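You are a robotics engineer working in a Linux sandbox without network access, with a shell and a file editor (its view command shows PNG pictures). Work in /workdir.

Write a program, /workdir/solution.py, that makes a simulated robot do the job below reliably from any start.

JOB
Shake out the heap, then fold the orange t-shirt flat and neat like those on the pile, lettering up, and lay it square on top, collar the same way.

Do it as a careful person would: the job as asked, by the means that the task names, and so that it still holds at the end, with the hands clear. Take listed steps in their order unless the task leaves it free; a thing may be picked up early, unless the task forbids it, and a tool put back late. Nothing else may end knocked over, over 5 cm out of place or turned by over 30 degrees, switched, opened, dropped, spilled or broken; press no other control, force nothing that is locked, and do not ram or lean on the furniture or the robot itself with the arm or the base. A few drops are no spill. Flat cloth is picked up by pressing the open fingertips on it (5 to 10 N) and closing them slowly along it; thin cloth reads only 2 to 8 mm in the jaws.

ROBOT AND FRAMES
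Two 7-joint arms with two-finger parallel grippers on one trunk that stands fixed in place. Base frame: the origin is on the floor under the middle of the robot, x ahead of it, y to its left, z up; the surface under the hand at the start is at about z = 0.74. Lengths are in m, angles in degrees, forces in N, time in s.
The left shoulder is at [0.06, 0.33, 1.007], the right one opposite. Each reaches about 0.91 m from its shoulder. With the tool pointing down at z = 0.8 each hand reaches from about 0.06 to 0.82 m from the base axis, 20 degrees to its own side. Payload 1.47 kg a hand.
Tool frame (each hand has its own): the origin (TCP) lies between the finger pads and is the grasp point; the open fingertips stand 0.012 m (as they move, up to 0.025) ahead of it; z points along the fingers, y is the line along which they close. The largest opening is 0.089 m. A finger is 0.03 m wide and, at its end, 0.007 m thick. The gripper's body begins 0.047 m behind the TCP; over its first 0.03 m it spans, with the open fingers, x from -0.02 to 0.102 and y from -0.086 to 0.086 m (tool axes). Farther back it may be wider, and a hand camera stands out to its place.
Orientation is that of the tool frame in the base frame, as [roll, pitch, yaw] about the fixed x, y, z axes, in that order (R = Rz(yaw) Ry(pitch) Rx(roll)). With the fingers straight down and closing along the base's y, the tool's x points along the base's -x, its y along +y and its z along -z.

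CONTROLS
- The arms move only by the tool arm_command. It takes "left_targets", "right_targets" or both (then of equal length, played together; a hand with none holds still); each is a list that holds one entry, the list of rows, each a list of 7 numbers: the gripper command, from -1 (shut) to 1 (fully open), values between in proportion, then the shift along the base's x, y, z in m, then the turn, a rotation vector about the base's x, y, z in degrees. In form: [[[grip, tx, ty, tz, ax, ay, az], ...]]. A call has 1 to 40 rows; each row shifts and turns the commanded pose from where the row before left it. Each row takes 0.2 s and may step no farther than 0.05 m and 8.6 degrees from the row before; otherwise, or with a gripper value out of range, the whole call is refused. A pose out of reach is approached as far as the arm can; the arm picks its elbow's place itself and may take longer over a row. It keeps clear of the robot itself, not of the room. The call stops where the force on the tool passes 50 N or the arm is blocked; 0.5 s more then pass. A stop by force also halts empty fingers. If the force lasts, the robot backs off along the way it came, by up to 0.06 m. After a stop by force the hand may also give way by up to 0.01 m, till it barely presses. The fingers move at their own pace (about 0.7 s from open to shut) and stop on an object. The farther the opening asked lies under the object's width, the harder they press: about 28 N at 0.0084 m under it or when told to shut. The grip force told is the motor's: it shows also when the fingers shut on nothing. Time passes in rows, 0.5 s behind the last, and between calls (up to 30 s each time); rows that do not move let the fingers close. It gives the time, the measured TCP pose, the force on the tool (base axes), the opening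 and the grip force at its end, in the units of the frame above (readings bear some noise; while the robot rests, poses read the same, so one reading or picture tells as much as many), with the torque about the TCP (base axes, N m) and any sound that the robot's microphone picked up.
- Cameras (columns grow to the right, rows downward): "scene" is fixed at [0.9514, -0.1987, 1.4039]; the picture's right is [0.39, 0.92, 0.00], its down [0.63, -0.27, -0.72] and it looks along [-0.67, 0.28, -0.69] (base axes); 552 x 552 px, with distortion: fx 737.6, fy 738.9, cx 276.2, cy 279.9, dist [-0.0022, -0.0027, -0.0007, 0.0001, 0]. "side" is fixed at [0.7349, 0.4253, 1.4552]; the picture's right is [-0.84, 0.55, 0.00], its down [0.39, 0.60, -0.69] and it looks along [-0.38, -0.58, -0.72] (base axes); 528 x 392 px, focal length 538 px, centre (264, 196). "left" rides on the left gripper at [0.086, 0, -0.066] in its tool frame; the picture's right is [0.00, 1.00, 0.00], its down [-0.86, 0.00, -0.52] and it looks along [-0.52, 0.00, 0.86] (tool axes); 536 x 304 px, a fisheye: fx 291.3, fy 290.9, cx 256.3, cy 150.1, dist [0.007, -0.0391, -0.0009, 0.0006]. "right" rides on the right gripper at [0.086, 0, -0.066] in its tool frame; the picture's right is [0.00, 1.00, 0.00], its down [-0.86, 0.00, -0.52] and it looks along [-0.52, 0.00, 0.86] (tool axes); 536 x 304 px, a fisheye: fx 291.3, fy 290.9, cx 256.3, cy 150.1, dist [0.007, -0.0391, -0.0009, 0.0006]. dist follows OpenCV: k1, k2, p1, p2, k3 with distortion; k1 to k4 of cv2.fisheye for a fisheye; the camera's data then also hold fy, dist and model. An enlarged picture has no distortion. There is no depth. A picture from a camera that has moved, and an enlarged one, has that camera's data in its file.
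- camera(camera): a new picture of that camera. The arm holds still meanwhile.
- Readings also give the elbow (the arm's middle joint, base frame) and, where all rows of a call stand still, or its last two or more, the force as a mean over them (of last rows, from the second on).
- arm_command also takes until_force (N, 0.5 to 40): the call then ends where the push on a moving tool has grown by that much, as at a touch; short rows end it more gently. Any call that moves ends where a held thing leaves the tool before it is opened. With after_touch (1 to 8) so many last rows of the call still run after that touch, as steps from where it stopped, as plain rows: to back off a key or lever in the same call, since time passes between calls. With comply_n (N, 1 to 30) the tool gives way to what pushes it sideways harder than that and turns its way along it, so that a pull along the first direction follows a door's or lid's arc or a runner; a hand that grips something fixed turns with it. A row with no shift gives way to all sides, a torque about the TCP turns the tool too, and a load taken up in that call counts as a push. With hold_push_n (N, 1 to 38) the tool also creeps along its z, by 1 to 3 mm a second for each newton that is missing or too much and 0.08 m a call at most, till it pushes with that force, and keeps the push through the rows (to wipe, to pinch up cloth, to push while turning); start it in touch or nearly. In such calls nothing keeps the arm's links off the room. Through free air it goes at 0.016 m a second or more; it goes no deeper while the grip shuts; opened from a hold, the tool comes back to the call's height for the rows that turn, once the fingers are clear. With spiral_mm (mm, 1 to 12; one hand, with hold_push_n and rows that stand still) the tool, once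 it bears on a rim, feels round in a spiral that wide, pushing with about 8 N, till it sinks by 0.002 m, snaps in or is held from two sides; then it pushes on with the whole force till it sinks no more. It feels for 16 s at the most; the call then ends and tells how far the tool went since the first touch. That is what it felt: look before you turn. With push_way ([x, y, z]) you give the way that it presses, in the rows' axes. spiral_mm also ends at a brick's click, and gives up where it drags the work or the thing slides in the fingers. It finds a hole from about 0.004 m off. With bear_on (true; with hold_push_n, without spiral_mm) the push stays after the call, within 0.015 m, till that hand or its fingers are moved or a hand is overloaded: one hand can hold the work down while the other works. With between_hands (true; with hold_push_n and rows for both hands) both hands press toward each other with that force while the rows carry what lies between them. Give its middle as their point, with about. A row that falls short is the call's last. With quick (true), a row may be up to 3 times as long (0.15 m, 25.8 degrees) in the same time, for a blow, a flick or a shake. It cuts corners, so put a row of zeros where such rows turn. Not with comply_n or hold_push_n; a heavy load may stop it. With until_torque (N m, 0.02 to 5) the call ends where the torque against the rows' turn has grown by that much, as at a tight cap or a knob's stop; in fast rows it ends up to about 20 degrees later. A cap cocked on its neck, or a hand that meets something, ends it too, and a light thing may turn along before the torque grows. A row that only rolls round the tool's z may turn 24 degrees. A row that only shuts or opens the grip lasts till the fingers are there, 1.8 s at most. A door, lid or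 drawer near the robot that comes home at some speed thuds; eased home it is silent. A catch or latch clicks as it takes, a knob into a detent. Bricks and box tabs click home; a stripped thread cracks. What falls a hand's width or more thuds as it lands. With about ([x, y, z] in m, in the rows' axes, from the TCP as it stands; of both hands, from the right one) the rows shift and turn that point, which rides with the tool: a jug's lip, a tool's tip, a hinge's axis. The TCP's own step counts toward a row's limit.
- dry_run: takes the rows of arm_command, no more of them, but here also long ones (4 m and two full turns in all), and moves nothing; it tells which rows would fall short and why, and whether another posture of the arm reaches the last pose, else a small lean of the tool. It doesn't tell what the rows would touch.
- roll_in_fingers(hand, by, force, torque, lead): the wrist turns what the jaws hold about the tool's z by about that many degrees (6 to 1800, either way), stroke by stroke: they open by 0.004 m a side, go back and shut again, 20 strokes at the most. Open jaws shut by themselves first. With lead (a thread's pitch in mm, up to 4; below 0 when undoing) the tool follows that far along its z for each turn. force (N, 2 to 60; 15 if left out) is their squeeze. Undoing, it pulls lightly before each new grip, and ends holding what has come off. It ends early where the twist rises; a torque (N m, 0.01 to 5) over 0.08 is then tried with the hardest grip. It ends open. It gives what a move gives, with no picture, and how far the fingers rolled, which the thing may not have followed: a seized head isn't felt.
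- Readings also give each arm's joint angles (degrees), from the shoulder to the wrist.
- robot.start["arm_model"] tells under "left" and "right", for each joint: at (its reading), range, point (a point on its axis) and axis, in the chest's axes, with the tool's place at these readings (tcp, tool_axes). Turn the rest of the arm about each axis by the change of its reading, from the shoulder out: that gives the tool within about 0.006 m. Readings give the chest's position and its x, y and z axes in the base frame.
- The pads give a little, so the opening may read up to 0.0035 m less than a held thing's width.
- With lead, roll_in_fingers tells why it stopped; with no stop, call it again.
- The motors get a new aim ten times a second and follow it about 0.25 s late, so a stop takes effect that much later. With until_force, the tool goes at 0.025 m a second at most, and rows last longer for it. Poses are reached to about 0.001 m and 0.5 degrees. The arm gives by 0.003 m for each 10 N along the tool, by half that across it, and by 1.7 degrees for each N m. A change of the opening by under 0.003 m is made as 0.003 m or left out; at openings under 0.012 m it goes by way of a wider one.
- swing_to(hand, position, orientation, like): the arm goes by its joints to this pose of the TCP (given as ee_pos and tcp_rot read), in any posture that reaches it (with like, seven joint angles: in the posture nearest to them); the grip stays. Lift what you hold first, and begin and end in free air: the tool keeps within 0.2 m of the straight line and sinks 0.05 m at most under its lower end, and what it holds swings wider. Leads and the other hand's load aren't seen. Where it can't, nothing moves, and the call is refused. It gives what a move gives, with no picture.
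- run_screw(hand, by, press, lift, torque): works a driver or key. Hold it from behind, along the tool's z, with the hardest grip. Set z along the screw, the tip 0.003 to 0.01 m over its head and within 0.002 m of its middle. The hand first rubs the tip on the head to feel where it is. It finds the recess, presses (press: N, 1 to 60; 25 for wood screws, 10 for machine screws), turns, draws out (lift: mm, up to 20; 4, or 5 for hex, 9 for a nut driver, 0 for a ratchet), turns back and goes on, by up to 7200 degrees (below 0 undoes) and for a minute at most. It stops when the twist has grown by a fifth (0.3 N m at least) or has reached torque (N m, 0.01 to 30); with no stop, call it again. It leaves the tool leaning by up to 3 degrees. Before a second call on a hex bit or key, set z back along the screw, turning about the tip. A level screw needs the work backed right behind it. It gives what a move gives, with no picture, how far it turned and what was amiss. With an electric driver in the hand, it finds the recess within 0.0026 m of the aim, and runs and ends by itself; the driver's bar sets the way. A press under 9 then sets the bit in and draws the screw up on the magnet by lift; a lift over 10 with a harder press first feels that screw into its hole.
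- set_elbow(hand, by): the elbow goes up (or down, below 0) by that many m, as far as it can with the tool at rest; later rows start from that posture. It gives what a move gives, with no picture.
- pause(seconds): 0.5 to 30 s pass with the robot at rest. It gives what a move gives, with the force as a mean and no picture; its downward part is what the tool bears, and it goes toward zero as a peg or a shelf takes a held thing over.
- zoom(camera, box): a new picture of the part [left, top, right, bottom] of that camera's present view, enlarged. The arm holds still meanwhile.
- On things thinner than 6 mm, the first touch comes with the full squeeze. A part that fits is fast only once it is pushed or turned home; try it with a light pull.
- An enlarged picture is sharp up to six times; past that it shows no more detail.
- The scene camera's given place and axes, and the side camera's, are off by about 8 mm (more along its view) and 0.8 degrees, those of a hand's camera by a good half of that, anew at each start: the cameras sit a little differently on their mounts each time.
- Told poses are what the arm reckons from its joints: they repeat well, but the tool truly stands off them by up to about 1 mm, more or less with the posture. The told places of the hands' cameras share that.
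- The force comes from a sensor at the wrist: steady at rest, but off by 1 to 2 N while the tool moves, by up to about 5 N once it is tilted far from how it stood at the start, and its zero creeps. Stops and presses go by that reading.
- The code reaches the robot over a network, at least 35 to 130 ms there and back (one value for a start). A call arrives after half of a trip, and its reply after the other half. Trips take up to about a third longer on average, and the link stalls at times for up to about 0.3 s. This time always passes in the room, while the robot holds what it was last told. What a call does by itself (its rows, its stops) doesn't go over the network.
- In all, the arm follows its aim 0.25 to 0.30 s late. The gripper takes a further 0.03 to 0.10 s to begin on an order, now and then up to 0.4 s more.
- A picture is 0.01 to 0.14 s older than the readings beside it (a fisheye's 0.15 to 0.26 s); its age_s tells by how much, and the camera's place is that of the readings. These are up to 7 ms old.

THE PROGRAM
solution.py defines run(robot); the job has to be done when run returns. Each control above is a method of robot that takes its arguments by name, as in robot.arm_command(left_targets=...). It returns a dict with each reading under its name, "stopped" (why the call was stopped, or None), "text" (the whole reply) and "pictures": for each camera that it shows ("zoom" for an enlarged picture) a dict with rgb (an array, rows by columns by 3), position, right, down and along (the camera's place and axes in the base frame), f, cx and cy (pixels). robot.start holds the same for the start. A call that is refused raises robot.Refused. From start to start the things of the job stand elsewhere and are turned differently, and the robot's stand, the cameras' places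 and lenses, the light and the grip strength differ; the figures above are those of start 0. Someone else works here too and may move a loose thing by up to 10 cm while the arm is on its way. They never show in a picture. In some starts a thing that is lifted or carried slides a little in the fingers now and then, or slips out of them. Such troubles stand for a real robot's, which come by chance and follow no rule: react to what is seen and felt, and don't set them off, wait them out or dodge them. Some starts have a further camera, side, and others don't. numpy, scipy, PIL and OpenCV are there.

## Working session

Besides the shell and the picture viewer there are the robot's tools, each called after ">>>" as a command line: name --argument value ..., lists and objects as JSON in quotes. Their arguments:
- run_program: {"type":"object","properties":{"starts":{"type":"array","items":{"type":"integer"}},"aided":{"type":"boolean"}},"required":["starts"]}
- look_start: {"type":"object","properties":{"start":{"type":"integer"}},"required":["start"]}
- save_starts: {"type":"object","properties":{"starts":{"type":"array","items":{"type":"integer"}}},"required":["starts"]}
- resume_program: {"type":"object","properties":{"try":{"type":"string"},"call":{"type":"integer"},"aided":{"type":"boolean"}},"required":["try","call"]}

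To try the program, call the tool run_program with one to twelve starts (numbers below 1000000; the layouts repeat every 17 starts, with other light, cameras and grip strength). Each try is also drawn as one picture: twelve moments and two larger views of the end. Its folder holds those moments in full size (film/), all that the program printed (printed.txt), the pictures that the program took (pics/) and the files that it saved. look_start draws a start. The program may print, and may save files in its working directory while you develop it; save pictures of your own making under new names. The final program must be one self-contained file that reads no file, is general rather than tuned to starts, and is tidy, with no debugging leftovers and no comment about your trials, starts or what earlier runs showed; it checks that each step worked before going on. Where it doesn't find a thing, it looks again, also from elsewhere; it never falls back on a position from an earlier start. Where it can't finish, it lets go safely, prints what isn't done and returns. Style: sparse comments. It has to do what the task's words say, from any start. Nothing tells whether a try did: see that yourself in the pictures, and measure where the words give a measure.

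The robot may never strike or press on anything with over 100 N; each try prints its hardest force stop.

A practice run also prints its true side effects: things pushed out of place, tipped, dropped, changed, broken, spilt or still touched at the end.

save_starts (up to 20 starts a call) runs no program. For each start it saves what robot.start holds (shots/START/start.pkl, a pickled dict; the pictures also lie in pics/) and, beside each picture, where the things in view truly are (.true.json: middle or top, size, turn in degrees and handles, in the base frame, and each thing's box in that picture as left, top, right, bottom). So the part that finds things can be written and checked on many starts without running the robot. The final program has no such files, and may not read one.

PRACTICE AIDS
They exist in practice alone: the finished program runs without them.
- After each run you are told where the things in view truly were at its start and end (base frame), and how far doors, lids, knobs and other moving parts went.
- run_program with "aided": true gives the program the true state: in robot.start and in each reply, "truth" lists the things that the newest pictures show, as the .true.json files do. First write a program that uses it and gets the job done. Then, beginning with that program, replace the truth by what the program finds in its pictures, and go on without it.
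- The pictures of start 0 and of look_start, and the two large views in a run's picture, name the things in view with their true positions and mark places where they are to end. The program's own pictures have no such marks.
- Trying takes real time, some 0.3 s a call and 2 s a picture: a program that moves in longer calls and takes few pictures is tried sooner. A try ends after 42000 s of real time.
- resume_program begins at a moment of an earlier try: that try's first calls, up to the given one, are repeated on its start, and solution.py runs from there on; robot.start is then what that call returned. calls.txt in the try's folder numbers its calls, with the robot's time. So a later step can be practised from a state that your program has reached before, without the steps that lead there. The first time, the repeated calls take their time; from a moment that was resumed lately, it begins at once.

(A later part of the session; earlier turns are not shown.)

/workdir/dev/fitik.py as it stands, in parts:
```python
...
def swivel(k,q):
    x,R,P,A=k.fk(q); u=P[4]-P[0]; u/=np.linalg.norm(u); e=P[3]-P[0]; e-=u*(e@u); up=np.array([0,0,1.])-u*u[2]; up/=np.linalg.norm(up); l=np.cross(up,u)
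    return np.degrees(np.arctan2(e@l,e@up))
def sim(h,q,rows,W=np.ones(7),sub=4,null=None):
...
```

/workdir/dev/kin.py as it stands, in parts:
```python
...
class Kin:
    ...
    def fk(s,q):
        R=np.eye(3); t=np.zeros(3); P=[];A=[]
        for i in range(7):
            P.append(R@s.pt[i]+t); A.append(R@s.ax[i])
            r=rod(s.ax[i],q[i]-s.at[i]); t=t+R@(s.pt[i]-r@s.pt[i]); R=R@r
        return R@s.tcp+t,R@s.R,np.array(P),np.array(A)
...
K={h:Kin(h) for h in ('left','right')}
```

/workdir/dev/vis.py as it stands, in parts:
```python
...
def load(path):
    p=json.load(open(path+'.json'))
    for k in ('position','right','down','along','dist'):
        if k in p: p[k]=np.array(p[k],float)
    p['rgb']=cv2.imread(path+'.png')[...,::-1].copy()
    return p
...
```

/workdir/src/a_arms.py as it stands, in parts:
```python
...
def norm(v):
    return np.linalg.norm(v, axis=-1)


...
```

```bash
cd /workdir; for n in 1 2 5 6 10 11 12 14 15; do f=runs/007_start$n/log.txt; echo == $n; sed -n '/^> stack/,$p' $f | sed -n '/^> pinch/,$p' | grep -v -E '^  File|^Trace|^    [a-km-qs-z~^]|^     ' | head -14 | cut -c1-150; done
```

```text
== 1
> pinch {'left': [0.663, 0.023], 'right': [0.482, 0.013]} {'left': 2.947, 'right': 2.947}
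[67 t=174.1] swing_to 0 {'hand': 'left'} 
    l p=[0.441, 0.411, 1.35] w=0.0889 f=[-1.0, -0.1, 1.4] q=[52, -32, -34, 82, -26, 95, 9] 
    r p=[0.64, -0.3, 1.12] w=0.0889 f=[0.5, -0.3, -0.2] q=[37, 39, -68, 55, 38, 105, -14] room 0.074
[68 t=175.8] swing_to 0 {'hand': 'right'} 
    l p=[0.44, 0.411, 1.35] w=0.0889 f=[-1.0, -0.3, 1.4] q=[52, -32, -34, 82, -26, 95, 9] 
    r p=[0.64, -0.3, 1.12] w=0.0889 f=[0.4, -0.6, -0.4] q=[39, 43, -76, 55, 43, 107, -17] room 0.094
[69 t=178.7] arm_command 10 {} 
    l p=[0.671, 0.024, 0.772] w=0.0451 f=[-1.8, 1.4, 4.9] q=[32, 67, -29, 50, 49, 79, 6] 
    r p=[0.488, 0.014, 0.77] w=0.0451 f=[0.5, -0.4, -0.1] q=[105, 62, -70, 115, 72, 48, -4] room 0.051
[70 t=186.8] arm_command 6 {'hold_push_n': 7} 
    l p=[0.669, 0.021, 0.766] w=0.0000 f=[-1.5, 2.6, 7.4] q=[33, 67, -28, 52, 49, 77, 5] 
    r p=[0.49, 0.013, 0.768] w=0.0009 f=[0.9, -2.2, 5.7] q=[104, 62, -70, 115, 72, 48, -4] room 0.054
[71 t=193.7] arm_command 29 {} 
== 2
> pinch {'left': [0.457, -0.017], 'right': [0.638, -0.008]} {'left': 2.924, 'right': 2.924}
[60 t=149.1] arm_command 8 {} 
    l p=[0.464, -0.014, 0.77] w=0.0447 f=[-0.1, -0.1, 0.1] q=[41, 25, 1, 123, -26, 24, 68] 
    r p=[0.646, -0.006, 0.772] w=0.0447 f=[-0.8, -0.1, 3.6] q=[41, 71, -45, 50, 59, 86, 1] room 0.106
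[61 t=152.3] arm_command 6 {'hold_push_n': 7} 
    l p=[0.465, -0.014, 0.767] w=0.0000 f=[-0.2, 0.3, 5.8] q=[40, 25, 1, 123, -26, 24, 68] 
    r p=[0.645, -0.005, 0.766] w=0.0000 f=[-2.3, -1.5, 5.7] q=[41, 71, -44, 50, 60, 86, 1] room 0.105
[62 t=153.6] arm_command 25 {} 
    l p=[0.461, -0.014, 0.838] w=0.0000 f=[0.1, -0.3, -0.2] q=[39, 16, 4, 123, -21, 33, 62] 
    r p=[0.644, -0.006, 0.903] w=0.0000 f=[-0.6, 0.9, 0.6] q=[46, 58, -48, 52, 51, 91, 6] room 0.144
    ! left hand out of reach, approached as far as the arm can: row 2 (row 2: the arm would meet the other arm; short by 0.065 m and 0.0 degrees)
TROUBLE in stack : a hand fell short of its place
    _run(spy)
    return self.stack(*plan) if self.folds == 2 else self.fold_side(plan)
== 5
> pinch {'left': [0.593, -0.007], 'right': [0.412, -0.016]} {'left': 2.943, 'right': 2.943}
[64 t=157.0] arm_command 10 {} 
    l p=[0.587, -0.008, 0.771] w=0.0449 f=[-0.1, 0.1, 0.0] q=[38, 55, -14, 66, 19, 73, 24] 
    r p=[0.418, -0.016, 0.77] w=0.0449 f=[1.0, -0.3, 0.6] q=[115, 46, -67, 131, 64, 34, 0] room 0.054
[65 t=159.7] arm_command 6 {'hold_push_n': 7} 
    l p=[0.586, -0.007, 0.767] w=0.0000 f=[-0.8, 2.9, 6.9] q=[38, 55, -13, 68, 19, 71, 24] 
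    r p=[0.419, -0.016, 0.767] w=0.0000 f=[0.1, -1.1, 6.2] q=[114, 46, -66, 131, 64, 34, -1] room 0.055
[66 t=168.7] arm_command 29 {} 
    l p=[0.368, 0.43, 0.816] w=0.0000 f=[0.0, 0.2, -0.2] q=[16, -14, -43, 157, 9, 35, 76] 
    r p=[0.432, 0.247, 0.817] w=0.0000 f=[0.9, -0.6, -0.1] q=[52, 46, 3, 77, 13, 49, -62] room 0.111
[67 t=171.4] arm_command 6 {} 
    l p=[0.33, 0.417, 0.926] w=0.0505 f=[-0.4, 0.1, 0.0] q=[3, -39, -29, 155, -4, 60, 91] 
    r p=[0.394, 0.234, 0.928] w=0.0502 f=[1.0, -0.5, -0.1] q=[54, 32, 3, 83, 11, 57, -58] room 0.038
[68 t=173.6] swing_to 0 {'hand': 'right'} 
== 6
> pinch {'left': [0.45, -0.076], 'right': [0.645, -0.066]} {'left': 92.904, 'right': 92.904}
[60 t=176.9] arm_command 8 {} 
    l p=[0.448, 0.006, 0.948] w=0.0452 f=[0.5, 0.5, 0.0] q=[31, 5, 11, 116, -6, 56, 120] 
    r p=[0.645, -0.103, 0.897] w=0.0452 f=[0.7, 0.3, 0.0] q=[35, 36, -19, 80, 12, 66, -64] room 0.059
    ! left hand out of reach, approached as far as the arm can: row 5 (row 5: the arm would meet the other arm; short by 0.022 m and 3.0 degrees)
TROUBLE in pinch : a hand fell short of its place
    _run(spy)
    return self.stack(*plan) if self.folds == 2 else self.fold_side(plan)
    Arms.move = lambda self, *legs, **o: move(self, *[{h: leg[h] - [0, SIDE[h] * (0.035 if abs(leg["left"][1] - leg["right"][1]) > 0.5 else 0.02), 0, 
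    raise Trouble("a hand fell short of its place")
<run_path>.Trouble: a hand fell short of its place

== 10
> pinch {'left': [0.477, -0.025], 'right': [0.658, -0.016]} {'left': 2.947, 'right': 2.947}
[60 t=155.5] arm_command 8 {} 
    l p=[0.483, -0.022, 0.771] w=0.0448 f=[0.3, -0.2, 0.1] q=[43, 27, -2, 119, -21, 26, 63] 
    r p=[0.667, -0.016, 0.772] w=0.0456 f=[1.1, -1.2, 5.3] q=[39, 71, -44, 48, 59, 84, 0] room 0.105
[61 t=163.6] arm_command 6 {'hold_push_n': 7} 
    l p=[0.485, -0.022, 0.768] w=0.0000 f=[-0.3, 1.8, 7.1] q=[43, 28, -2, 119, -21, 24, 63] 
    r p=[0.665, -0.014, 0.767] w=0.0000 f=[-0.5, -2.5, 6.8] q=[39, 71, -43, 48, 59, 84, 0] room 0.104
[62 t=165.5] arm_command 25 {} 
    l p=[0.482, -0.022, 0.808] w=0.0000 f=[0.2, 0.0, -0.2] q=[42, 22, 0, 119, -19, 30, 61] 
    r p=[0.664, -0.015, 0.83] w=0.0000 f=[0.5, 0.2, 0.3] q=[41, 65, -45, 50, 55, 86, 3] room 0.123
    ! left hand out of reach, approached as far as the arm can: row 1 (row 1: the arm would meet the other arm; short by 0.025 m and 0.0 degrees)
TROUBLE in stack : a hand fell short of its place
    _run(spy)
    return self.stack(*plan) if self.folds == 2 else self.fold_side(plan)
== 11
> pinch {'left': [0.663, -0.043], 'right': [0.482, -0.052]} {'left': 2.927, 'right': 2.927}
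[59 t=160.2] swing_to 0 {'hand': 'right'} 
    l p=[0.44, 0.336, 1.35] w=0.0888 f=[0.5, -0.3, -0.6] q=[41, -27, -22, 84, -18, 92, 13] 
    r p=[0.64, -0.3, 1.119] w=0.0888 f=[0.0, -0.1, -0.5] q=[38, 40, -69, 55, 38, 105, -15] room 0.077
[60 t=163.8] arm_command 9 {} 
    l p=[0.672, -0.041, 0.773] w=0.0460 f=[-0.9, 3.5, 6.4] q=[30, 66, -13, 51, 41, 68, 10] 
    r p=[0.488, -0.052, 0.772] w=0.0452 f=[-0.2, -0.1, -0.3] q=[99, 46, -63, 125, 63, 34, -9] room 0.066
[61 t=167.1] arm_command 6 {'hold_push_n': 7} 
    l p=[0.67, -0.045, 0.767] w=0.0000 f=[0.3, -0.2, 3.3] q=[30, 67, -12, 50, 41, 68, 11] 
    r p=[0.49, -0.052, 0.768] w=0.0000 f=[-1.9, -0.9, 6.8] q=[98, 47, -62, 125, 63, 34, -9] room 0.067
[62 t=173.7] arm_command 25 {} 
    l p=[0.305, 0.411, 0.818] w=0.0000 f=[0.3, -0.1, -0.5] q=[11, -31, -45, 168, -12, 40, 83] 
    r p=[0.346, 0.221, 0.817] w=0.0000 f=[-0.1, 0.0, -0.4] q=[98, 43, -46, 98, 54, 50, -75] room 0.096
[63 t=175.6] arm_command 6 {} 
== 12
> pinch {'left': [0.45, -0.013], 'right': [0.645, -0.003]} {'left': 92.947, 'right': 92.947}
[65 t=157.0] arm_command 8 {} 
    l p=[0.449, 0.02, 0.892] w=0.0448 f=[-0.5, -0.5, 0.0] q=[30, 9, 10, 120, -4, 50, 128] 
    r p=[0.645, -0.003, 0.854] w=0.0452 f=[-0.3, -0.1, 0.0] q=[36, 47, -12, 68, 10, 66, -68] room 0.115
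    ! left hand out of reach, approached as far as the arm can: row 6 (row 6: the arm would meet the other arm; short by 0.051 m and 8.0 degrees)
TROUBLE in pinch : a hand fell short of its place
    _run(spy)
    return self.stack(*plan) if self.folds == 2 else self.fold_side(plan)
    Arms.move = lambda self, *legs, **o: move(self, *[{h: leg[h] - [0, SIDE[h] * (0.035 if abs(leg["left"][1] - leg["right"][1]) > 0.5 else 0.02), 0, 
    raise Trouble("a hand fell short of its place")
<run_path>.Trouble: a hand fell short of its place

== 14
> pinch {'left': [0.457, -0.063], 'right': [0.638, -0.054]} {'left': 2.918, 'right': 2.918}
[59 t=153.5] arm_command 8 {} 
    l p=[0.46, -0.049, 0.874] w=0.0448 f=[0.0, -0.3, 0.0] q=[44, 16, 2, 116, -18, 40, 63] 
    r p=[0.646, -0.054, 0.858] w=0.0448 f=[0.2, -0.5, 1.9] q=[27, 57, -16, 50, 28, 89, 9] room 0.079
    ! left hand out of reach, approached as far as the arm can: row 6 (row 6: the arm would meet the other arm; short by 0.025 m and 1.0 degrees)
TROUBLE in pinch : a hand fell short of its place
    _run(spy)
    return self.stack(*plan) if self.folds == 2 else self.fold_side(plan)
    Arms.move = lambda self, *legs, **o: move(self, *[{h: leg[h] - [0, SIDE[h] * (0.035 if abs(leg["left"][1] - leg["right"][1]) > 0.5 else 0.02), 0, 
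    raise Trouble("a hand fell short of its place")
<run_path>.Trouble: a hand fell short of its place

== 15
> pinch {'left': [0.69, 0.016], 'right': [0.495, 0.006]} {'left': -87.053, 'right': -87.053}
[61 t=159.9] swing_to 0 {'hand': 'left'} 
    l p=[0.44, 0.391, 1.35] w=0.0889 f=[-0.1, -0.4, -0.1] q=[55, -33, -32, 83, -28, 96, 12] 
    r p=[0.64, -0.299, 1.12] w=0.0886 f=[-0.6, 0.0, -0.3] q=[37, 38, -67, 55, 36, 104, -14] room 0.071
[62 t=163.2] arm_command 10 {} 
    l p=[0.691, 0.015, 0.771] w=0.0448 f=[-0.2, -0.2, 1.2] q=[32, 63, -12, 54, 14, 64, -66] 
    r p=[0.495, 0.004, 0.769] w=0.0448 f=[-0.1, -0.2, 0.2] q=[94, 64, -71, 104, 67, 68, 86] room 0.101
[63 t=166.4] arm_command 6 {'hold_push_n': 7} 
    l p=[0.69, 0.014, 0.765] w=0.0000 f=[-3.5, 0.3, 6.7] q=[32, 64, -12, 54, 14, 63, -66] 
    r p=[0.495, 0.006, 0.764] w=0.0000 f=[-2.4, -0.6, 7.0] q=[94, 64, -70, 105, 68, 66, 85] room 0.099
[64 t=172.8] arm_command 24 {} 
    l p=[0.326, 0.478, 0.816] w=0.0000 f=[-0.4, 0.0, 0.2] q=[6, -19, -39, 161, -20, 36, -7] 
    r p=[0.351, 0.284, 0.817] w=0.0000 f=[-0.4, 0.2, -0.1] q=[93, 67, -58, 61, 53, 77, 36] room 0.095
[65 t=174.8] arm_command 6 {} 
```

```bash
cd /workdir; python3 - <<'E'
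import pickle,numpy as np
for n in (1,10,6,11):
    C,D,S=pickle.load(open(f'runs/007_start{n}/dump.pkl','rb'))
    for i,(name,k,r) in enumerate(C):
        if 'hold_push_n' in k:
            p=C[i-1][2]
            print(n,i+1,'%.1f'%(r['clock']-p['clock']),[(h[0],p[h+'_wrist_force'][2],r[h+'_wrist_force'][2],round(r[h+'_ee_pos'][2]-p[h+'_ee_pos'][2],4),r[h+'_width']) for h in ('left','right') if h+'_targets' in k])
print(C[-6][2]['text'])
E
sed -n '50,53p' runs/007_start1/calls.txt | cut -c1-300
```

```text
1 12 3.3 [('r', 6.6, 8.5, 0.0009, 0.0035)]
1 17 2.8 [('r', -0.3, 6.8, -0.0039, 0.0)]
1 22 2.4 [('l', -0.3, 5.9, -0.0044, 0.0)]
1 29 2.8 [('r', -0.5, 6.9, -0.0039, 0.0)]
1 35 2.9 [('l', 0.4, 5.5, -0.0046, 0.0)]
1 43 2.7 [('l', 1.6, 5.1, -0.0085, 0.0), ('r', -0.1, 7.0, -0.0035, 0.0)]
1 52 7.8 [('l', 0.2, 7.5, -0.0048, 0.0), ('r', -0.5, 6.6, -0.0037, 0.0011)]
1 59 8.5 [('l', 0.0, 8.5, -0.0046, 0.0), ('r', -0.2, 8.4, -0.005, 0.0)]
1 70 8.1 [('l', 4.9, 7.4, -0.006, 0.0), ('r', -0.1, 5.7, -0.0023, 0.0009)]
10 12 3.3 [('r', 6.3, 6.4, 0.0006, 0.004)]
10 17 2.4 [('r', -0.4, 7.2, -0.0042, 0.0)]
10 23 7.3 [('l', 0.9, 6.7, -0.0054, 0.0008)]
10 29 2.6 [('r', 0.2, 5.9, -0.0045, 0.0)]
10 38 3.3 [('l', 0.0, 7.4, -0.0039, 0.0), ('r', 0.1, 6.9, -0.0053, 0.0)]
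10 46 4.1 [('l', 0.0, 5.8, -0.0033, 0.0), ('r', -0.1, 6.0, -0.0034, 0.0)]
10 53 3.1 [('l', 0.0, 6.5, -0.0032, 0.0), ('r', 0.0, 6.4, -0.0043, 0.0)]
10 61 8.1 [('l', 0.1, 7.1, -0.0032, 0.0), ('r', 5.3, 6.8, -0.005, 0.0)]
6 12 3.0 [('r', 1.3, 5.8, 0.0006, 0.008)]
6 17 7.2 [('r', 0.2, 6.4, -0.0036, 0.0)]
6 23 7.2 [('l', -0.3, 5.8, -0.0065, 0.0)]
6 29 3.0 [('r', -0.2, 7.1, -0.0036, 0.0)]
6 38 7.4 [('l', 0.5, 6.8, -0.0061, 0.0), ('r', 0.1, 6.7, -0.0041, 0.0)]
6 46 16.8 [('l', -0.2, 5.1, -0.0019, 0.0), ('r', -0.2, 8.3, -0.0021, 0.0012)]
6 53 12.0 [('l', 0.0, 6.7, -0.005, 0.0), ('r', 0.1, 6.9, -0.0035, 0.0)]
11 12 3.1 [('r', 3.4, 7.7, 0.0009, 0.0084)]
11 16 7.9 [('r', -0.3, 7.0, -0.0006, 0.0)]
11 22 3.3 [('l', -0.2, 6.6, -0.003, 0.0)]
11 28 3.5 [('r', -0.5, 6.3, -0.0035, 0.0)]
11 38 8.1 [('l', -0.7, 6.6, -0.0034, 0.0), ('r', -0.3, 8.2, -0.0033, 0.0012)]
11 46 7.6 [('l', -0.2, 6.3, -0.0048, 0.0), ('r', -0.5, 7.4, -0.0034, 0.0)]
11 52 3.1 [('l', -0.1, 7.9, -0.0048, 0.0), ('r', -0.6, 7.3, -0.0026, 0.0)]
11 61 3.3 [('l', 6.4, 3.3, -0.0064, 0.0), ('r', -0.3, 6.8, -0.0034, 0.0)]
clock: 167.1
left_ee_pos: [0.6697, -0.0446, 0.7669]
left_tcp_rot: [156.1, 10.1, 0.8]
left_wrist_force: [0.3, -0.2, 3.3]
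left_mean force: [-0.34, 1.27, 4.01]
left_ft_torque: [0.04, 0.0, -0.01]
left_width: 0.0
left_grasp_force: 22.4
left_joint angles: [29.8, 66.6, -12.4, 50.1, 40.8, 67.8, 10.6]
left_elbow: [0.3169, 0.196, 1.0758]
right_ee_pos: [0.4902, -0.0515, 0.7681]
right_tcp_rot: [-179.9, -13.9, 2.9]
right_wrist_force: [-1.9, -0.9, 6.8]
right_mean force: [-1.62, -0.93, 5.89]
right_ft_torque: [-0.03, 0.05, 0.01]
right_width: 0.0
right_grasp_force: 20.5
right_joint angles: [98.0, 46.6, -62.1, 124.7, 62.9, 34.2, -8.7]
right_elbow: [0.0742, -0.096, 1.1899]
left joints allow a turn about the tool's z of: [200.0, -170.0]
right joints allow a turn about the tool's z of: [190.0, -250.0]
chest position: [-0.0001, -0.0, 1.007]
chest axes: [[1.0, 0.0, 0.0002], [0.0, 1.0, 0.0], [-0.0002, 0.0, 1.0]]
50 119.0 s zoom
51 122.7 s arm_command
52 130.5 s arm_command
53 136.3 s arm_command
```

```bash
cd /workdir; python3 - <<'E'
import pickle,numpy as np
C=pickle.load(open('dev/calls4.pkl','rb'))
out=[]
for n,kind,a,r0,r in C:
    if 'hold_push_n' in a:
        rows=next(v[0] for k,v in a.items() if k.endswith('targets'))
        out.append((n,len(rows),round(r['clock']-r0['clock'],1)))
print(out); print([np.round(x,3).tolist() for x in rows])
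C,D,S=pickle.load(open(f'runs/007_start6/dump.pkl','rb'))
for i in (11,16,28,45):
    print(i+1,np.round(next(v[0] for k,v in C[i][1].items() if k.endswith('targets')),4).tolist())
print(C[45][2]['text'])
E
```

```text
[(0, 6, 3.3), (0, 6, 2.9), (0, 6, 0.9), (0, 1, 1.3), (1, 6, 7.5), (1, 6, 7.5), (1, 6, 7.5), (1, 6, 3.1), (1, 6, 2.7), (3, 6, 3.6), (3, 6, 7.0), (3, 6, 7.7), (3, 6, 3.2), (3, 6, 3.4), (4, 6, 3.0), (4, 6, 2.8), (4, 6, 3.3), (4, 6, 3.1), (4, 6, 3.2), (5, 6, 2.8), (5, 6, 3.6), (5, 6, 7.6), (5, 6, 7.6), (5, 6, 7.5), (5, 6, 7.7), (6, 6, 3.2), (6, 6, 7.5), (6, 6, 3.3), (6, 6, 7.5), (7, 6, 3.3), (7, 6, 3.6), (7, 6, 7.8), (7, 6, 2.5), (8, 6, 7.5), (8, 6, 2.9), (8, 6, 3.2), (8, 6, 7.7), (8, 6, 3.8), (9, 6, 3.0), (9, 6, 3.3), (9, 6, 3.8), (9, 6, 8.1), (9, 6, 2.0), (9, 6, 7.6), (13, 6, 3.4), (13, 6, 7.7), (13, 6, 7.5), (13, 6, 7.6), (13, 6, 7.5), (16, 6, 3.2), (16, 6, 3.5), (16, 6, 3.6), (16, 6, 7.8), (16, 6, 7.7)]
[[0.011, 0.0, 0.0, 0.0, 0.222, -0.071, -0.085], [0.011, 0.0, 0.0, 0.0, -0.0, 0.0, 0.0], [-0.242, 0.0, 0.0, 0.0, 0.0, -0.0, 0.0], [-0.494, 0.0, 0.0, 0.0, -0.0, 0.0, 0.0], [-0.747, 0.0, 0.0, 0.0, 0.0, -0.0, 0.0], [-1.0, 0.0, 0.0, 0.0, 0.0, -0.0, 0.0]]
12 [[0.0112, 0.0, 0.0, 0.0, 0.3997, -0.1011, -0.3238], [0.0112, 0.0, 0.0, 0.0, 0.0, 0.0, -0.0], [-0.2416, 0.0, 0.0, 0.0, 0.0, 0.0, -0.0], [-0.4944, 0.0, 0.0, 0.0, 0.0, 0.0, -0.0], [-0.7472, 0.0, 0.0, 0.0, 0.0, 0.0, -0.0], [-1.0, 0.0, 0.0, 0.0, 0.0, 0.0, -0.0]]
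17 [[0.0112, 0.0, 0.0, 0.0, -0.2772, -0.0563, 0.3508], [0.0112, 0.0, 0.0, 0.0, -0.0, 0.0, -0.0], [-0.2416, 0.0, 0.0, 0.0, -0.0, 0.0, -0.0], [-0.4944, 0.0, 0.0, 0.0, -0.0, 0.0, -0.0], [-0.7472, 0.0, 0.0, 0.0, -0.0, 0.0, -0.0], [-1.0, 0.0, 0.0, 0.0, -0.0, 0.0, -0.0]]
29 [[0.0112, 0.0, 0.0, 0.0, 0.0236, -0.2819, -0.0367], [0.0112, 0.0, 0.0, 0.0, 0.0, 0.0, 0.0], [-0.2416, 0.0, 0.0, 0.0, 0.0, 0.0, 0.0], [-0.4944, 0.0, 0.0, 0.0, 0.0, 0.0, 0.0], [-0.7472, 0.0, 0.0, 0.0, 0.0, 0.0, 0.0], [-1.0, 0.0, 0.0, 0.0, 0.0, 0.0, 0.0]]
46 [[0.0112, 0.0, 0.0, 0.0, 0.0201, -0.3995, -0.0265], [0.0112, 0.0, 0.0, 0.0, 0.0, 0.0, 0.0], [-0.2416, 0.0, 0.0, 0.0, 0.0, 0.0, 0.0], [-0.4944, 0.0, 0.0, 0.0, 0.0, 0.0, 0.0], [-0.7472, 0.0, 0.0, 0.0, 0.0, 0.0, 0.0], [-1.0, 0.0, 0.0, 0.0, 0.0, 0.0, 0.0]]
clock: 134.0
left_ee_pos: [0.4557, 0.127, 0.7638]
left_tcp_rot: [-179.9, -0.1, 92.9]
left_wrist_force: [-1.1, 0.9, 5.1]
left_mean force: [-2.5, 0.54, 7.04]
left_ft_torque: [-0.06, 0.07, 0.02]
left_width: 0.0
left_grasp_force: 18.0
left_joint angles: [25.5, 16.8, 1.6, 134.1, -1.0, 29.2, 120.8]
left_elbow: [0.1809, 0.2711, 1.272]
right_ee_pos: [0.4756, -0.2826, 0.7646]
right_tcp_rot: [-180.0, 0.0, -87.2]
right_wrist_force: [-1.4, 0.3, 8.3]
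right_mean force: [-1.33, 0.44, 7.0]
right_ft_torque: [-0.01, 0.15, 0.02]
right_width: 0.0012
right_grasp_force: 0.8
right_joint angles: [81.3, 46.3, -73.9, 134.5, 63.1, 51.2, 50.2]
right_elbow: [0.143, -0.1179, 1.1991]
left joints allow a turn about the tool's z of: [340.0, -100.0]
right joints allow a turn about the tool's z of: [130.0, -260.0]
chest position: [-0.0003, 0.0001, 1.0069]
chest axes: [[1.0, 0.0, 0.0003], [0.0, 1.0, -0.0001], [-0.0003, 0.0001, 1.0]]
```

```bash
cd /workdir; python3 - <<'E'
import pickle,numpy as np,sys,glob
sys.path.insert(0,'dev')
from kin import *
x,R,P,A=K['left'].fk(np.radians([41,25,1,123,-26,24,68])); print(P.round(3),x.round(3))
def body(h,q):
    x,R,P,A=K[h].fk(np.radians(q))
    w=x-0.247*R[:,2]
    return {'up':np.linspace(P[1],P[3],8),'hous':np.linspace(P[3],P[3]-0.12*A[3],4),'fore':np.linspace(P[3],P[5],10),'wr':np.linspace(P[5],w,4),'hand':np.linspace(w,x-0.06*R[:,2],6),'cam':(x+R@[0.086,0,-0.066])[None]}
rows=[]
def add(tag,r):
    a,b=body('left',r['left_joint angles']),body('right',r['right_joint angles'])
    d=sorted((round(float(np.linalg.norm(a[i][:,None]-b[j][None],axis=-1).min()),3),i,j) for i in a for j in b)
    rows.append((d[0][0],tag,'FAIL' if 'other arm' in r['text'] else 'ok',d[:4]))
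for f in glob.glob('runs/007_*/dump.pkl'):
    C,D,S=pickle.load(open(f,'rb'))
    for i,(name,k,r) in enumerate(C):
        if 'left_joint angles' in r: add((f[5:-9],i+1),r)
for n,kind,a,r0,r in pickle.load(open('dev/calls4.pkl','rb')):
    if 'left_joint angles' in r: add(('004',n),{'text':'',**r})
rows.sort(key=lambda r:r[0])
for r in rows[:28]: print(*r[1:])
E
```

```text
[[ 0.06   0.33   1.007]
 [ 0.06   0.33   1.007]
 [ 0.153  0.249  1.273]
 [ 0.189  0.217  1.25 ]
 [ 0.371  0.05   1.001]
 [ 0.371  0.05   1.001]
 [ 0.426 -0.017  0.914]] [ 0.463 -0.016  0.769]
('004', 8) ok [(0.055, 'cam', 'hand'), (0.104, 'hand', 'hand'), (0.128, 'cam', 'cam'), (0.131, 'cam', 'wr')]
('004', 8) ok [(0.058, 'cam', 'hand'), (0.084, 'cam', 'cam'), (0.093, 'hand', 'hand'), (0.143, 'hand', 'cam')]
('004', 8) ok [(0.063, 'cam', 'hand'), (0.085, 'cam', 'cam'), (0.093, 'hand', 'hand'), (0.14, 'hand', 'cam')]
('004', 8) ok [(0.063, 'cam', 'hand'), (0.083, 'cam', 'cam'), (0.091, 'hand', 'hand'), (0.143, 'hand', 'cam')]
('004', 8) ok [(0.065, 'cam', 'hand'), (0.089, 'cam', 'cam'), (0.09, 'hand', 'hand'), (0.104, 'hand', 'fore')]
('004', 8) ok [(0.067, 'cam', 'hand'), (0.086, 'cam', 'cam'), (0.092, 'hand', 'hand'), (0.108, 'hand', 'fore')]
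('004', 8) ok [(0.067, 'cam', 'hand'), (0.093, 'hand', 'hand'), (0.112, 'cam', 'cam'), (0.144, 'cam', 'wr')]
('004', 1) ok [(0.07, 'hand', 'cam'), (0.13, 'cam', 'cam'), (0.139, 'wr', 'cam'), (0.149, 'hand', 'hand')]
('007_start1', 72) ok [(0.076, 'hous', 'fore'), (0.141, 'hand', 'cam'), (0.149, 'hous', 'wr'), (0.184, 'fore', 'fore')]
('004', 1) ok [(0.076, 'hand', 'cam'), (0.128, 'cam', 'cam'), (0.149, 'wr', 'cam'), (0.158, 'hand', 'hand')]
('007_start15', 62) ok [(0.093, 'fore', 'hand'), (0.093, 'fore', 'wr'), (0.107, 'hous', 'fore'), (0.125, 'fore', 'fore')]
('007_start15', 63) ok [(0.094, 'fore', 'hand'), (0.094, 'fore', 'wr'), (0.105, 'hous', 'fore'), (0.125, 'fore', 'fore')]
('007_start1', 70) ok [(0.098, 'hous', 'fore'), (0.122, 'hous', 'wr'), (0.13, 'hand', 'cam'), (0.154, 'fore', 'hand')]
('007_start1', 69) ok [(0.1, 'hous', 'fore'), (0.118, 'hous', 'wr'), (0.134, 'hand', 'cam'), (0.157, 'fore', 'hand')]
('004', 1) ok [(0.108, 'hand', 'cam'), (0.149, 'cam', 'cam'), (0.186, 'hand', 'hand'), (0.22, 'wr', 'cam')]
('007_start12', 65) FAIL [(0.112, 'hand', 'fore'), (0.113, 'wr', 'fore'), (0.146, 'hand', 'wr'), (0.152, 'wr', 'wr')]
('007_start10', 62) FAIL [(0.114, 'hand', 'fore'), (0.114, 'wr', 'fore'), (0.126, 'cam', 'hand'), (0.186, 'fore', 'fore')]
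('007_start5', 65) ok [(0.117, 'hand', 'cam'), (0.134, 'hous', 'fore'), (0.152, 'fore', 'hand'), (0.152, 'fore', 'wr')]
('007_start10', 60) ok [(0.119, 'hand', 'fore'), (0.119, 'wr', 'fore'), (0.133, 'cam', 'hand'), (0.194, 'cam', 'fore')]
('007_start5', 64) ok [(0.119, 'hand', 'cam'), (0.133, 'hous', 'fore'), (0.153, 'fore', 'hand'), (0.153, 'fore', 'wr')]
('007_start10', 61) ok [(0.12, 'hand', 'fore'), (0.12, 'wr', 'fore'), (0.129, 'cam', 'hand'), (0.191, 'cam', 'fore')]
('004', 0) ok [(0.122, 'hand', 'hand'), (0.122, 'hand', 'wr'), (0.129, 'cam', 'hand'), (0.129, 'cam', 'wr')]
('004', 13) ok [(0.122, 'hand', 'cam'), (0.141, 'wr', 'cam'), (0.173, 'hand', 'hand'), (0.174, 'wr', 'hand')]
('007_start2', 60) ok [(0.123, 'hand', 'fore'), (0.123, 'wr', 'fore'), (0.133, 'cam', 'hand'), (0.191, 'hand', 'hous')]
('007_start2', 61) ok [(0.123, 'hand', 'fore'), (0.123, 'wr', 'fore'), (0.132, 'cam', 'hand'), (0.192, 'hand', 'hous')]
('007_start2', 62) FAIL [(0.123, 'hand', 'fore'), (0.123, 'wr', 'fore'), (0.131, 'cam', 'hand'), (0.192, 'fore', 'fore')]
('004', 0) ok [(0.123, 'hand', 'hand'), (0.123, 'hand', 'wr'), (0.135, 'cam', 'hand'), (0.135, 'cam', 'wr')]
('004', 0) ok [(0.123, 'hand', 'hand'), (0.123, 'hand', 'wr'), (0.135, 'cam', 'hand'), (0.135, 'cam', 'wr')]
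```

```bash
cd /workdir; python3 - <<'E'
import pickle,numpy as np,sys,glob
sys.path.insert(0,'dev')
from fitik import *
err=[]
for f in sorted(glob.glob('runs/007_*/dump.pkl')):
    C,D,S=pickle.load(open(f,'rb'))
    for i,(name,k,r) in enumerate(C):
        if name=='swing_to' and i>2:
            h=k['hand']; p=next(c[2] for c in C[i-1::-1] if h+'_joint angles' in c[2])
            sw=lambda q: round(swivel(K[h],np.radians(q)))
            print(f[9:-9],i+1,h,np.round(k['position'],2),sw(p[h+'_joint angles']),'like',sw(k['like']),'got',sw(r[h+'_joint angles']),np.round(k['like']).astype(int),np.round(r[h+'_joint angles']).astype(int))
        if name=='arm_command' and i and not r['stopped'] and 'hold_push_n' not in k and 'other arm' not in r['text']:
            p=next(c[2] for c in C[i-1::-1] if 'left_joint angles' in c[2])
            for h in K:
                if h+'_targets' in k:
                    q=sim(h,np.radians(p[h+'_joint angles']),np.array(k[h+'_targets'][0]),sub=2)
                    err.append((round(swivel(K[h],np.radians(r[h+'_joint angles']))-swivel(K[h],q)),h,f[9:-9],i+1,round(swivel(K[h],q))))
for h in K:
    e=np.array([x[0] for x in err if x[1]==h]); print(h,np.percentile(e,[1,5,25,50,75,95,99]))
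print(sorted(err,key=lambda x:-abs(x[0]))[:25])
E
```

```text
start1 14 right [ 0.9  -0.15  1.09] -9 like 42 got 39 [ 33  59 -49  47  61  32 -12] [ 32  58 -46  47  57  31 -11]
start1 27 right [ 0.56 -0.16  1.17] 30 like 59 got 56 [  82   40 -108   83   58  102  109] [  82   39 -106   83   56  100  110]
start1 48 right [ 0.31 -0.18  0.89] 49 like 73 got 74 [ 138   73 -118  153   58   87   57] [ 137   73 -118  152   58   87   57]
start1 57 left [0.44 0.   1.35] -5 like -28 got -25 [106  16 -76  53   0  96  34] [104  14 -72  53  -3  96  35]
start1 62 right [ 0.43 -0.19  0.89] 45 like 69 got 68 [ 121   67 -106  145   70   68   60] [ 121   66 -106  145   70   67   60]
start1 67 left [0.44 0.41 1.35] 98 like 54 got 50 [ 56 -33 -34  82 -29  96  11] [ 52 -32 -34  82 -26  95   9]
start1 68 right [ 0.64 -0.3   1.12] 46 like 58 got 54 [ 40  45 -81  55  47 108 -18] [ 39  43 -76  55  43 107 -17]
start10 14 right [ 0.9  -0.15  1.1 ] -15 like 33 got 33 [ 30  56 -40  48  51  29 -10] [ 30  56 -40  48  50  29 -10]
start10 19 right [0.64 0.06 1.38] 35 like 58 got 54 [ 71  38 -84  48  63  65 105] [ 70  36 -80  47  58  64 106]
start10 36 right [ 0.64 -0.3   1.12] 37 like 49 got 43 [ 38  40 -71  55  40 105 -15] [ 36  38 -65  56  35 104 -14]
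start10 49 right [ 0.43 -0.23  0.89] 53 like 65 got 64 [ 119   63 -109  147   67   67   55] [ 119   63 -109  147   67   66   56]
start11 18 right [0.64 0.06 1.37] 25 like 58 got 54 [ 71  38 -84  47  62  66 105] [ 70  36 -80  47  58  64 106]
start11 31 right [ 0.6  -0.27  1.22] 49 like 62 got 57 [ 45  39 -89  49  48 115  75] [ 45  36 -84  50  44 113  76]
start11 36 right [ 0.64 -0.3   1.12] 44 like 56 got 50 [ 40  44 -79  55  45 107 -18] [ 39  41 -73  56  40 105 -16]
start11 59 right [ 0.64 -0.3   1.12] 39 like 51 got 47 [ 39  41 -73  55  41 106 -16] [ 38  40 -69  55  38 105 -15]
start11 64 right [0.31 0.21 0.93] 25 like 45 got 41 [120  44 -76  99  59  69 -73] [118  41 -72 100  55  66 -71]
start12 46 right [ 0.31 -0.22  0.89] 65 like 78 got 78 [ 132   78 -119  155   59   91   64] [ 132   78 -119  155   59   91   64]
start12 55 right [ 0.64 -0.3   1.12] 37 like 49 got 43 [ 39  40 -71  56  39 105 -15] [ 38  38 -66  56  35 103 -14]
start12 60 right [ 0.41 -0.22  0.89] 56 like 68 got 68 [ 119   66 -110  146   65   74   57] [ 119   66 -110  146   65   73   57]
start14 18 right [0.64 0.06 1.38] 23 like 55 got 51 [ 71  36 -82  49  60  64 105] [ 71  35 -78  49  56  62 105]
start14 31 right [ 0.6  -0.27  1.22] 47 like 60 got 55 [ 45  38 -87  49  47 114  76] [ 44  36 -82  49  43 113  77]
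start14 36 right [ 0.64 -0.3   1.12] 42 like 54 got 49 [ 39  43 -76  55  44 107 -17] [ 38  41 -72  55  40 105 -16]
start15 14 right [ 0.9  -0.15  1.1 ] -4 like 39 got 35 [ 32  57 -46  48  57  30 -12] [ 31  56 -42  49  54  28 -11]
start15 19 right [0.64 0.06 1.37] 37 like 61 got 57 [ 72  39 -87  48  66  66 104] [ 72  37 -83  48  62  64 105]
start15 36 right [ 0.64 -0.3   1.12] 38 like 50 got 45 [ 38  41 -72  55  40 106 -16] [ 37  39 -67  55  37 104 -14]
start15 45 left [0.44 0.   1.35] -8 like -55 got -52 [107  28 -99  53  21  99  24] [108  26 -97  52  19  98  25]
start15 50 right [ 0.45 -0.2   0.89] 53 like 64 got 64 [ 121   63 -105  146   72   60   59] [ 121   62 -105  146   72   59   59]
start15 61 left [0.44 0.39 1.35] 97 like 55 got 51 [ 59 -34 -33  82 -30  97  14] [ 55 -33 -32  83 -28  96  12]
start2 14 right [ 0.9  -0.15  1.1 ] -7 like 36 got 33 [ 31  57 -42  47  53  30 -10] [ 30  56 -39  48  49  29  -9]
start2 19 right [0.64 0.06 1.38] 36 like 60 got 56 [ 70  38 -85  47  64  66 104] [ 70  37 -81  47  60  64 105]
start2 36 right [ 0.64 -0.3   1.12] 38 like 49 got 45 [ 38  41 -72  55  40 106 -16] [ 37  39 -67  56  36 104 -14]
start2 49 right [ 0.41 -0.22  0.89] 57 like 70 got 69 [ 122   68 -110  148   67   72   61] [ 122   68 -110  148   67   72   61]
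start5 46 right [ 0.31 -0.21  0.89] 63 like 76 got 76 [ 134   76 -119  155   58   89   51] [ 134   76 -119  155   58   89   51]
start5 59 right [ 0.37 -0.22  0.89] 56 like 69 got 68 [ 121   67 -113  147   59   82   58] [ 121   67 -113  147   59   82   58]
start5 68 right [0.39 0.23 0.93] -2 like 39 got 35 [ 94  46 -57  80  53  72 -78] [ 91  43 -53  80  49  70 -77]
start6 14 right [ 0.9  -0.15  1.1 ] 15 like 34 got 32 [ 30  56 -40  48  51  28 -10] [ 30  56 -39  47  49  28  -9]
start6 19 right [0.64 0.06 1.38] 34 like 57 got 53 [ 71  37 -82  47  61  65 105] [ 70  36 -78  47  57  63 106]
start6 32 right [ 0.6  -0.28  1.22] 48 like 61 got 57 [ 45  38 -88  49  48 114  75] [ 45  37 -85  50  45 113  76]
start6 49 right [ 0.41 -0.28  0.89] 49 like 98 got 95 [ 103   94 -113  149   80   99   44] [ 104   92 -113  149   78   96   45]
start8 14 right [ 0.9  -0.15  1.1 ] 18 like 37 got 35 [ 32  57 -44  48  55  29 -12] [ 31  56 -42  48  53  29 -11]
start8 19 right [0.64 0.06 1.38] 41 like 52 got 48 [ 72  35 -79  50  57  61 105] [ 72  34 -76  50  53  60 106]
start8 32 right [0.64 0.06 1.38] 46 like 58 got 54 [ 71  38 -84  48  63  65 104] [ 71  36 -80  48  58  63 105]
start8 39 right [ 0.6  -0.28  1.22] 46 like 59 got 55 [ 45  37 -86  50  46 114  76] [ 44  36 -82  49  43 112  77]
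left [-2.   -1.    0.    0.    1.    2.    3.59]
right [-40.85  -2.    -1.     0.     1.     4.25   7.  ]
[(133, 'right', 'start1', 71, -76), (-68, 'right', 'start10', 13, 53), (-63, 'right', 'start1', 13, 53), (-59, 'right', 'start2', 13, 52), (-57, 'right', 'start15', 13, 53), (-40, 'right', 'start6', 13, 55), (-39, 'right', 'start8', 13, 57), (-32, 'right', 'start11', 13, 54), (-31, 'right', 'start14', 13, 53), (21, 'left', 'start15', 62, -31), (-21, 'right', 'start5', 66, 19), (8, 'right', 'start5', 36, 57), (7, 'right', 'start0', 36, 57), (7, 'right', 'start10', 32, 44), (7, 'right', 'start12', 36, 58), (6, 'right', 'start1', 38, 48), (6, 'right', 'start4', 30, 45), (6, 'right', 'start4', 36, 48), (6, 'right', 'start6', 45, 38), (5, 'right', 'start11', 32, 53), (5, 'right', 'start11', 45, 54), (5, 'right', 'start12', 56, 49), (5, 'right', 'start14', 32, 51), (5, 'right', 'start15', 32, 49), (5, 'right', 'start15', 41, 50)]
```

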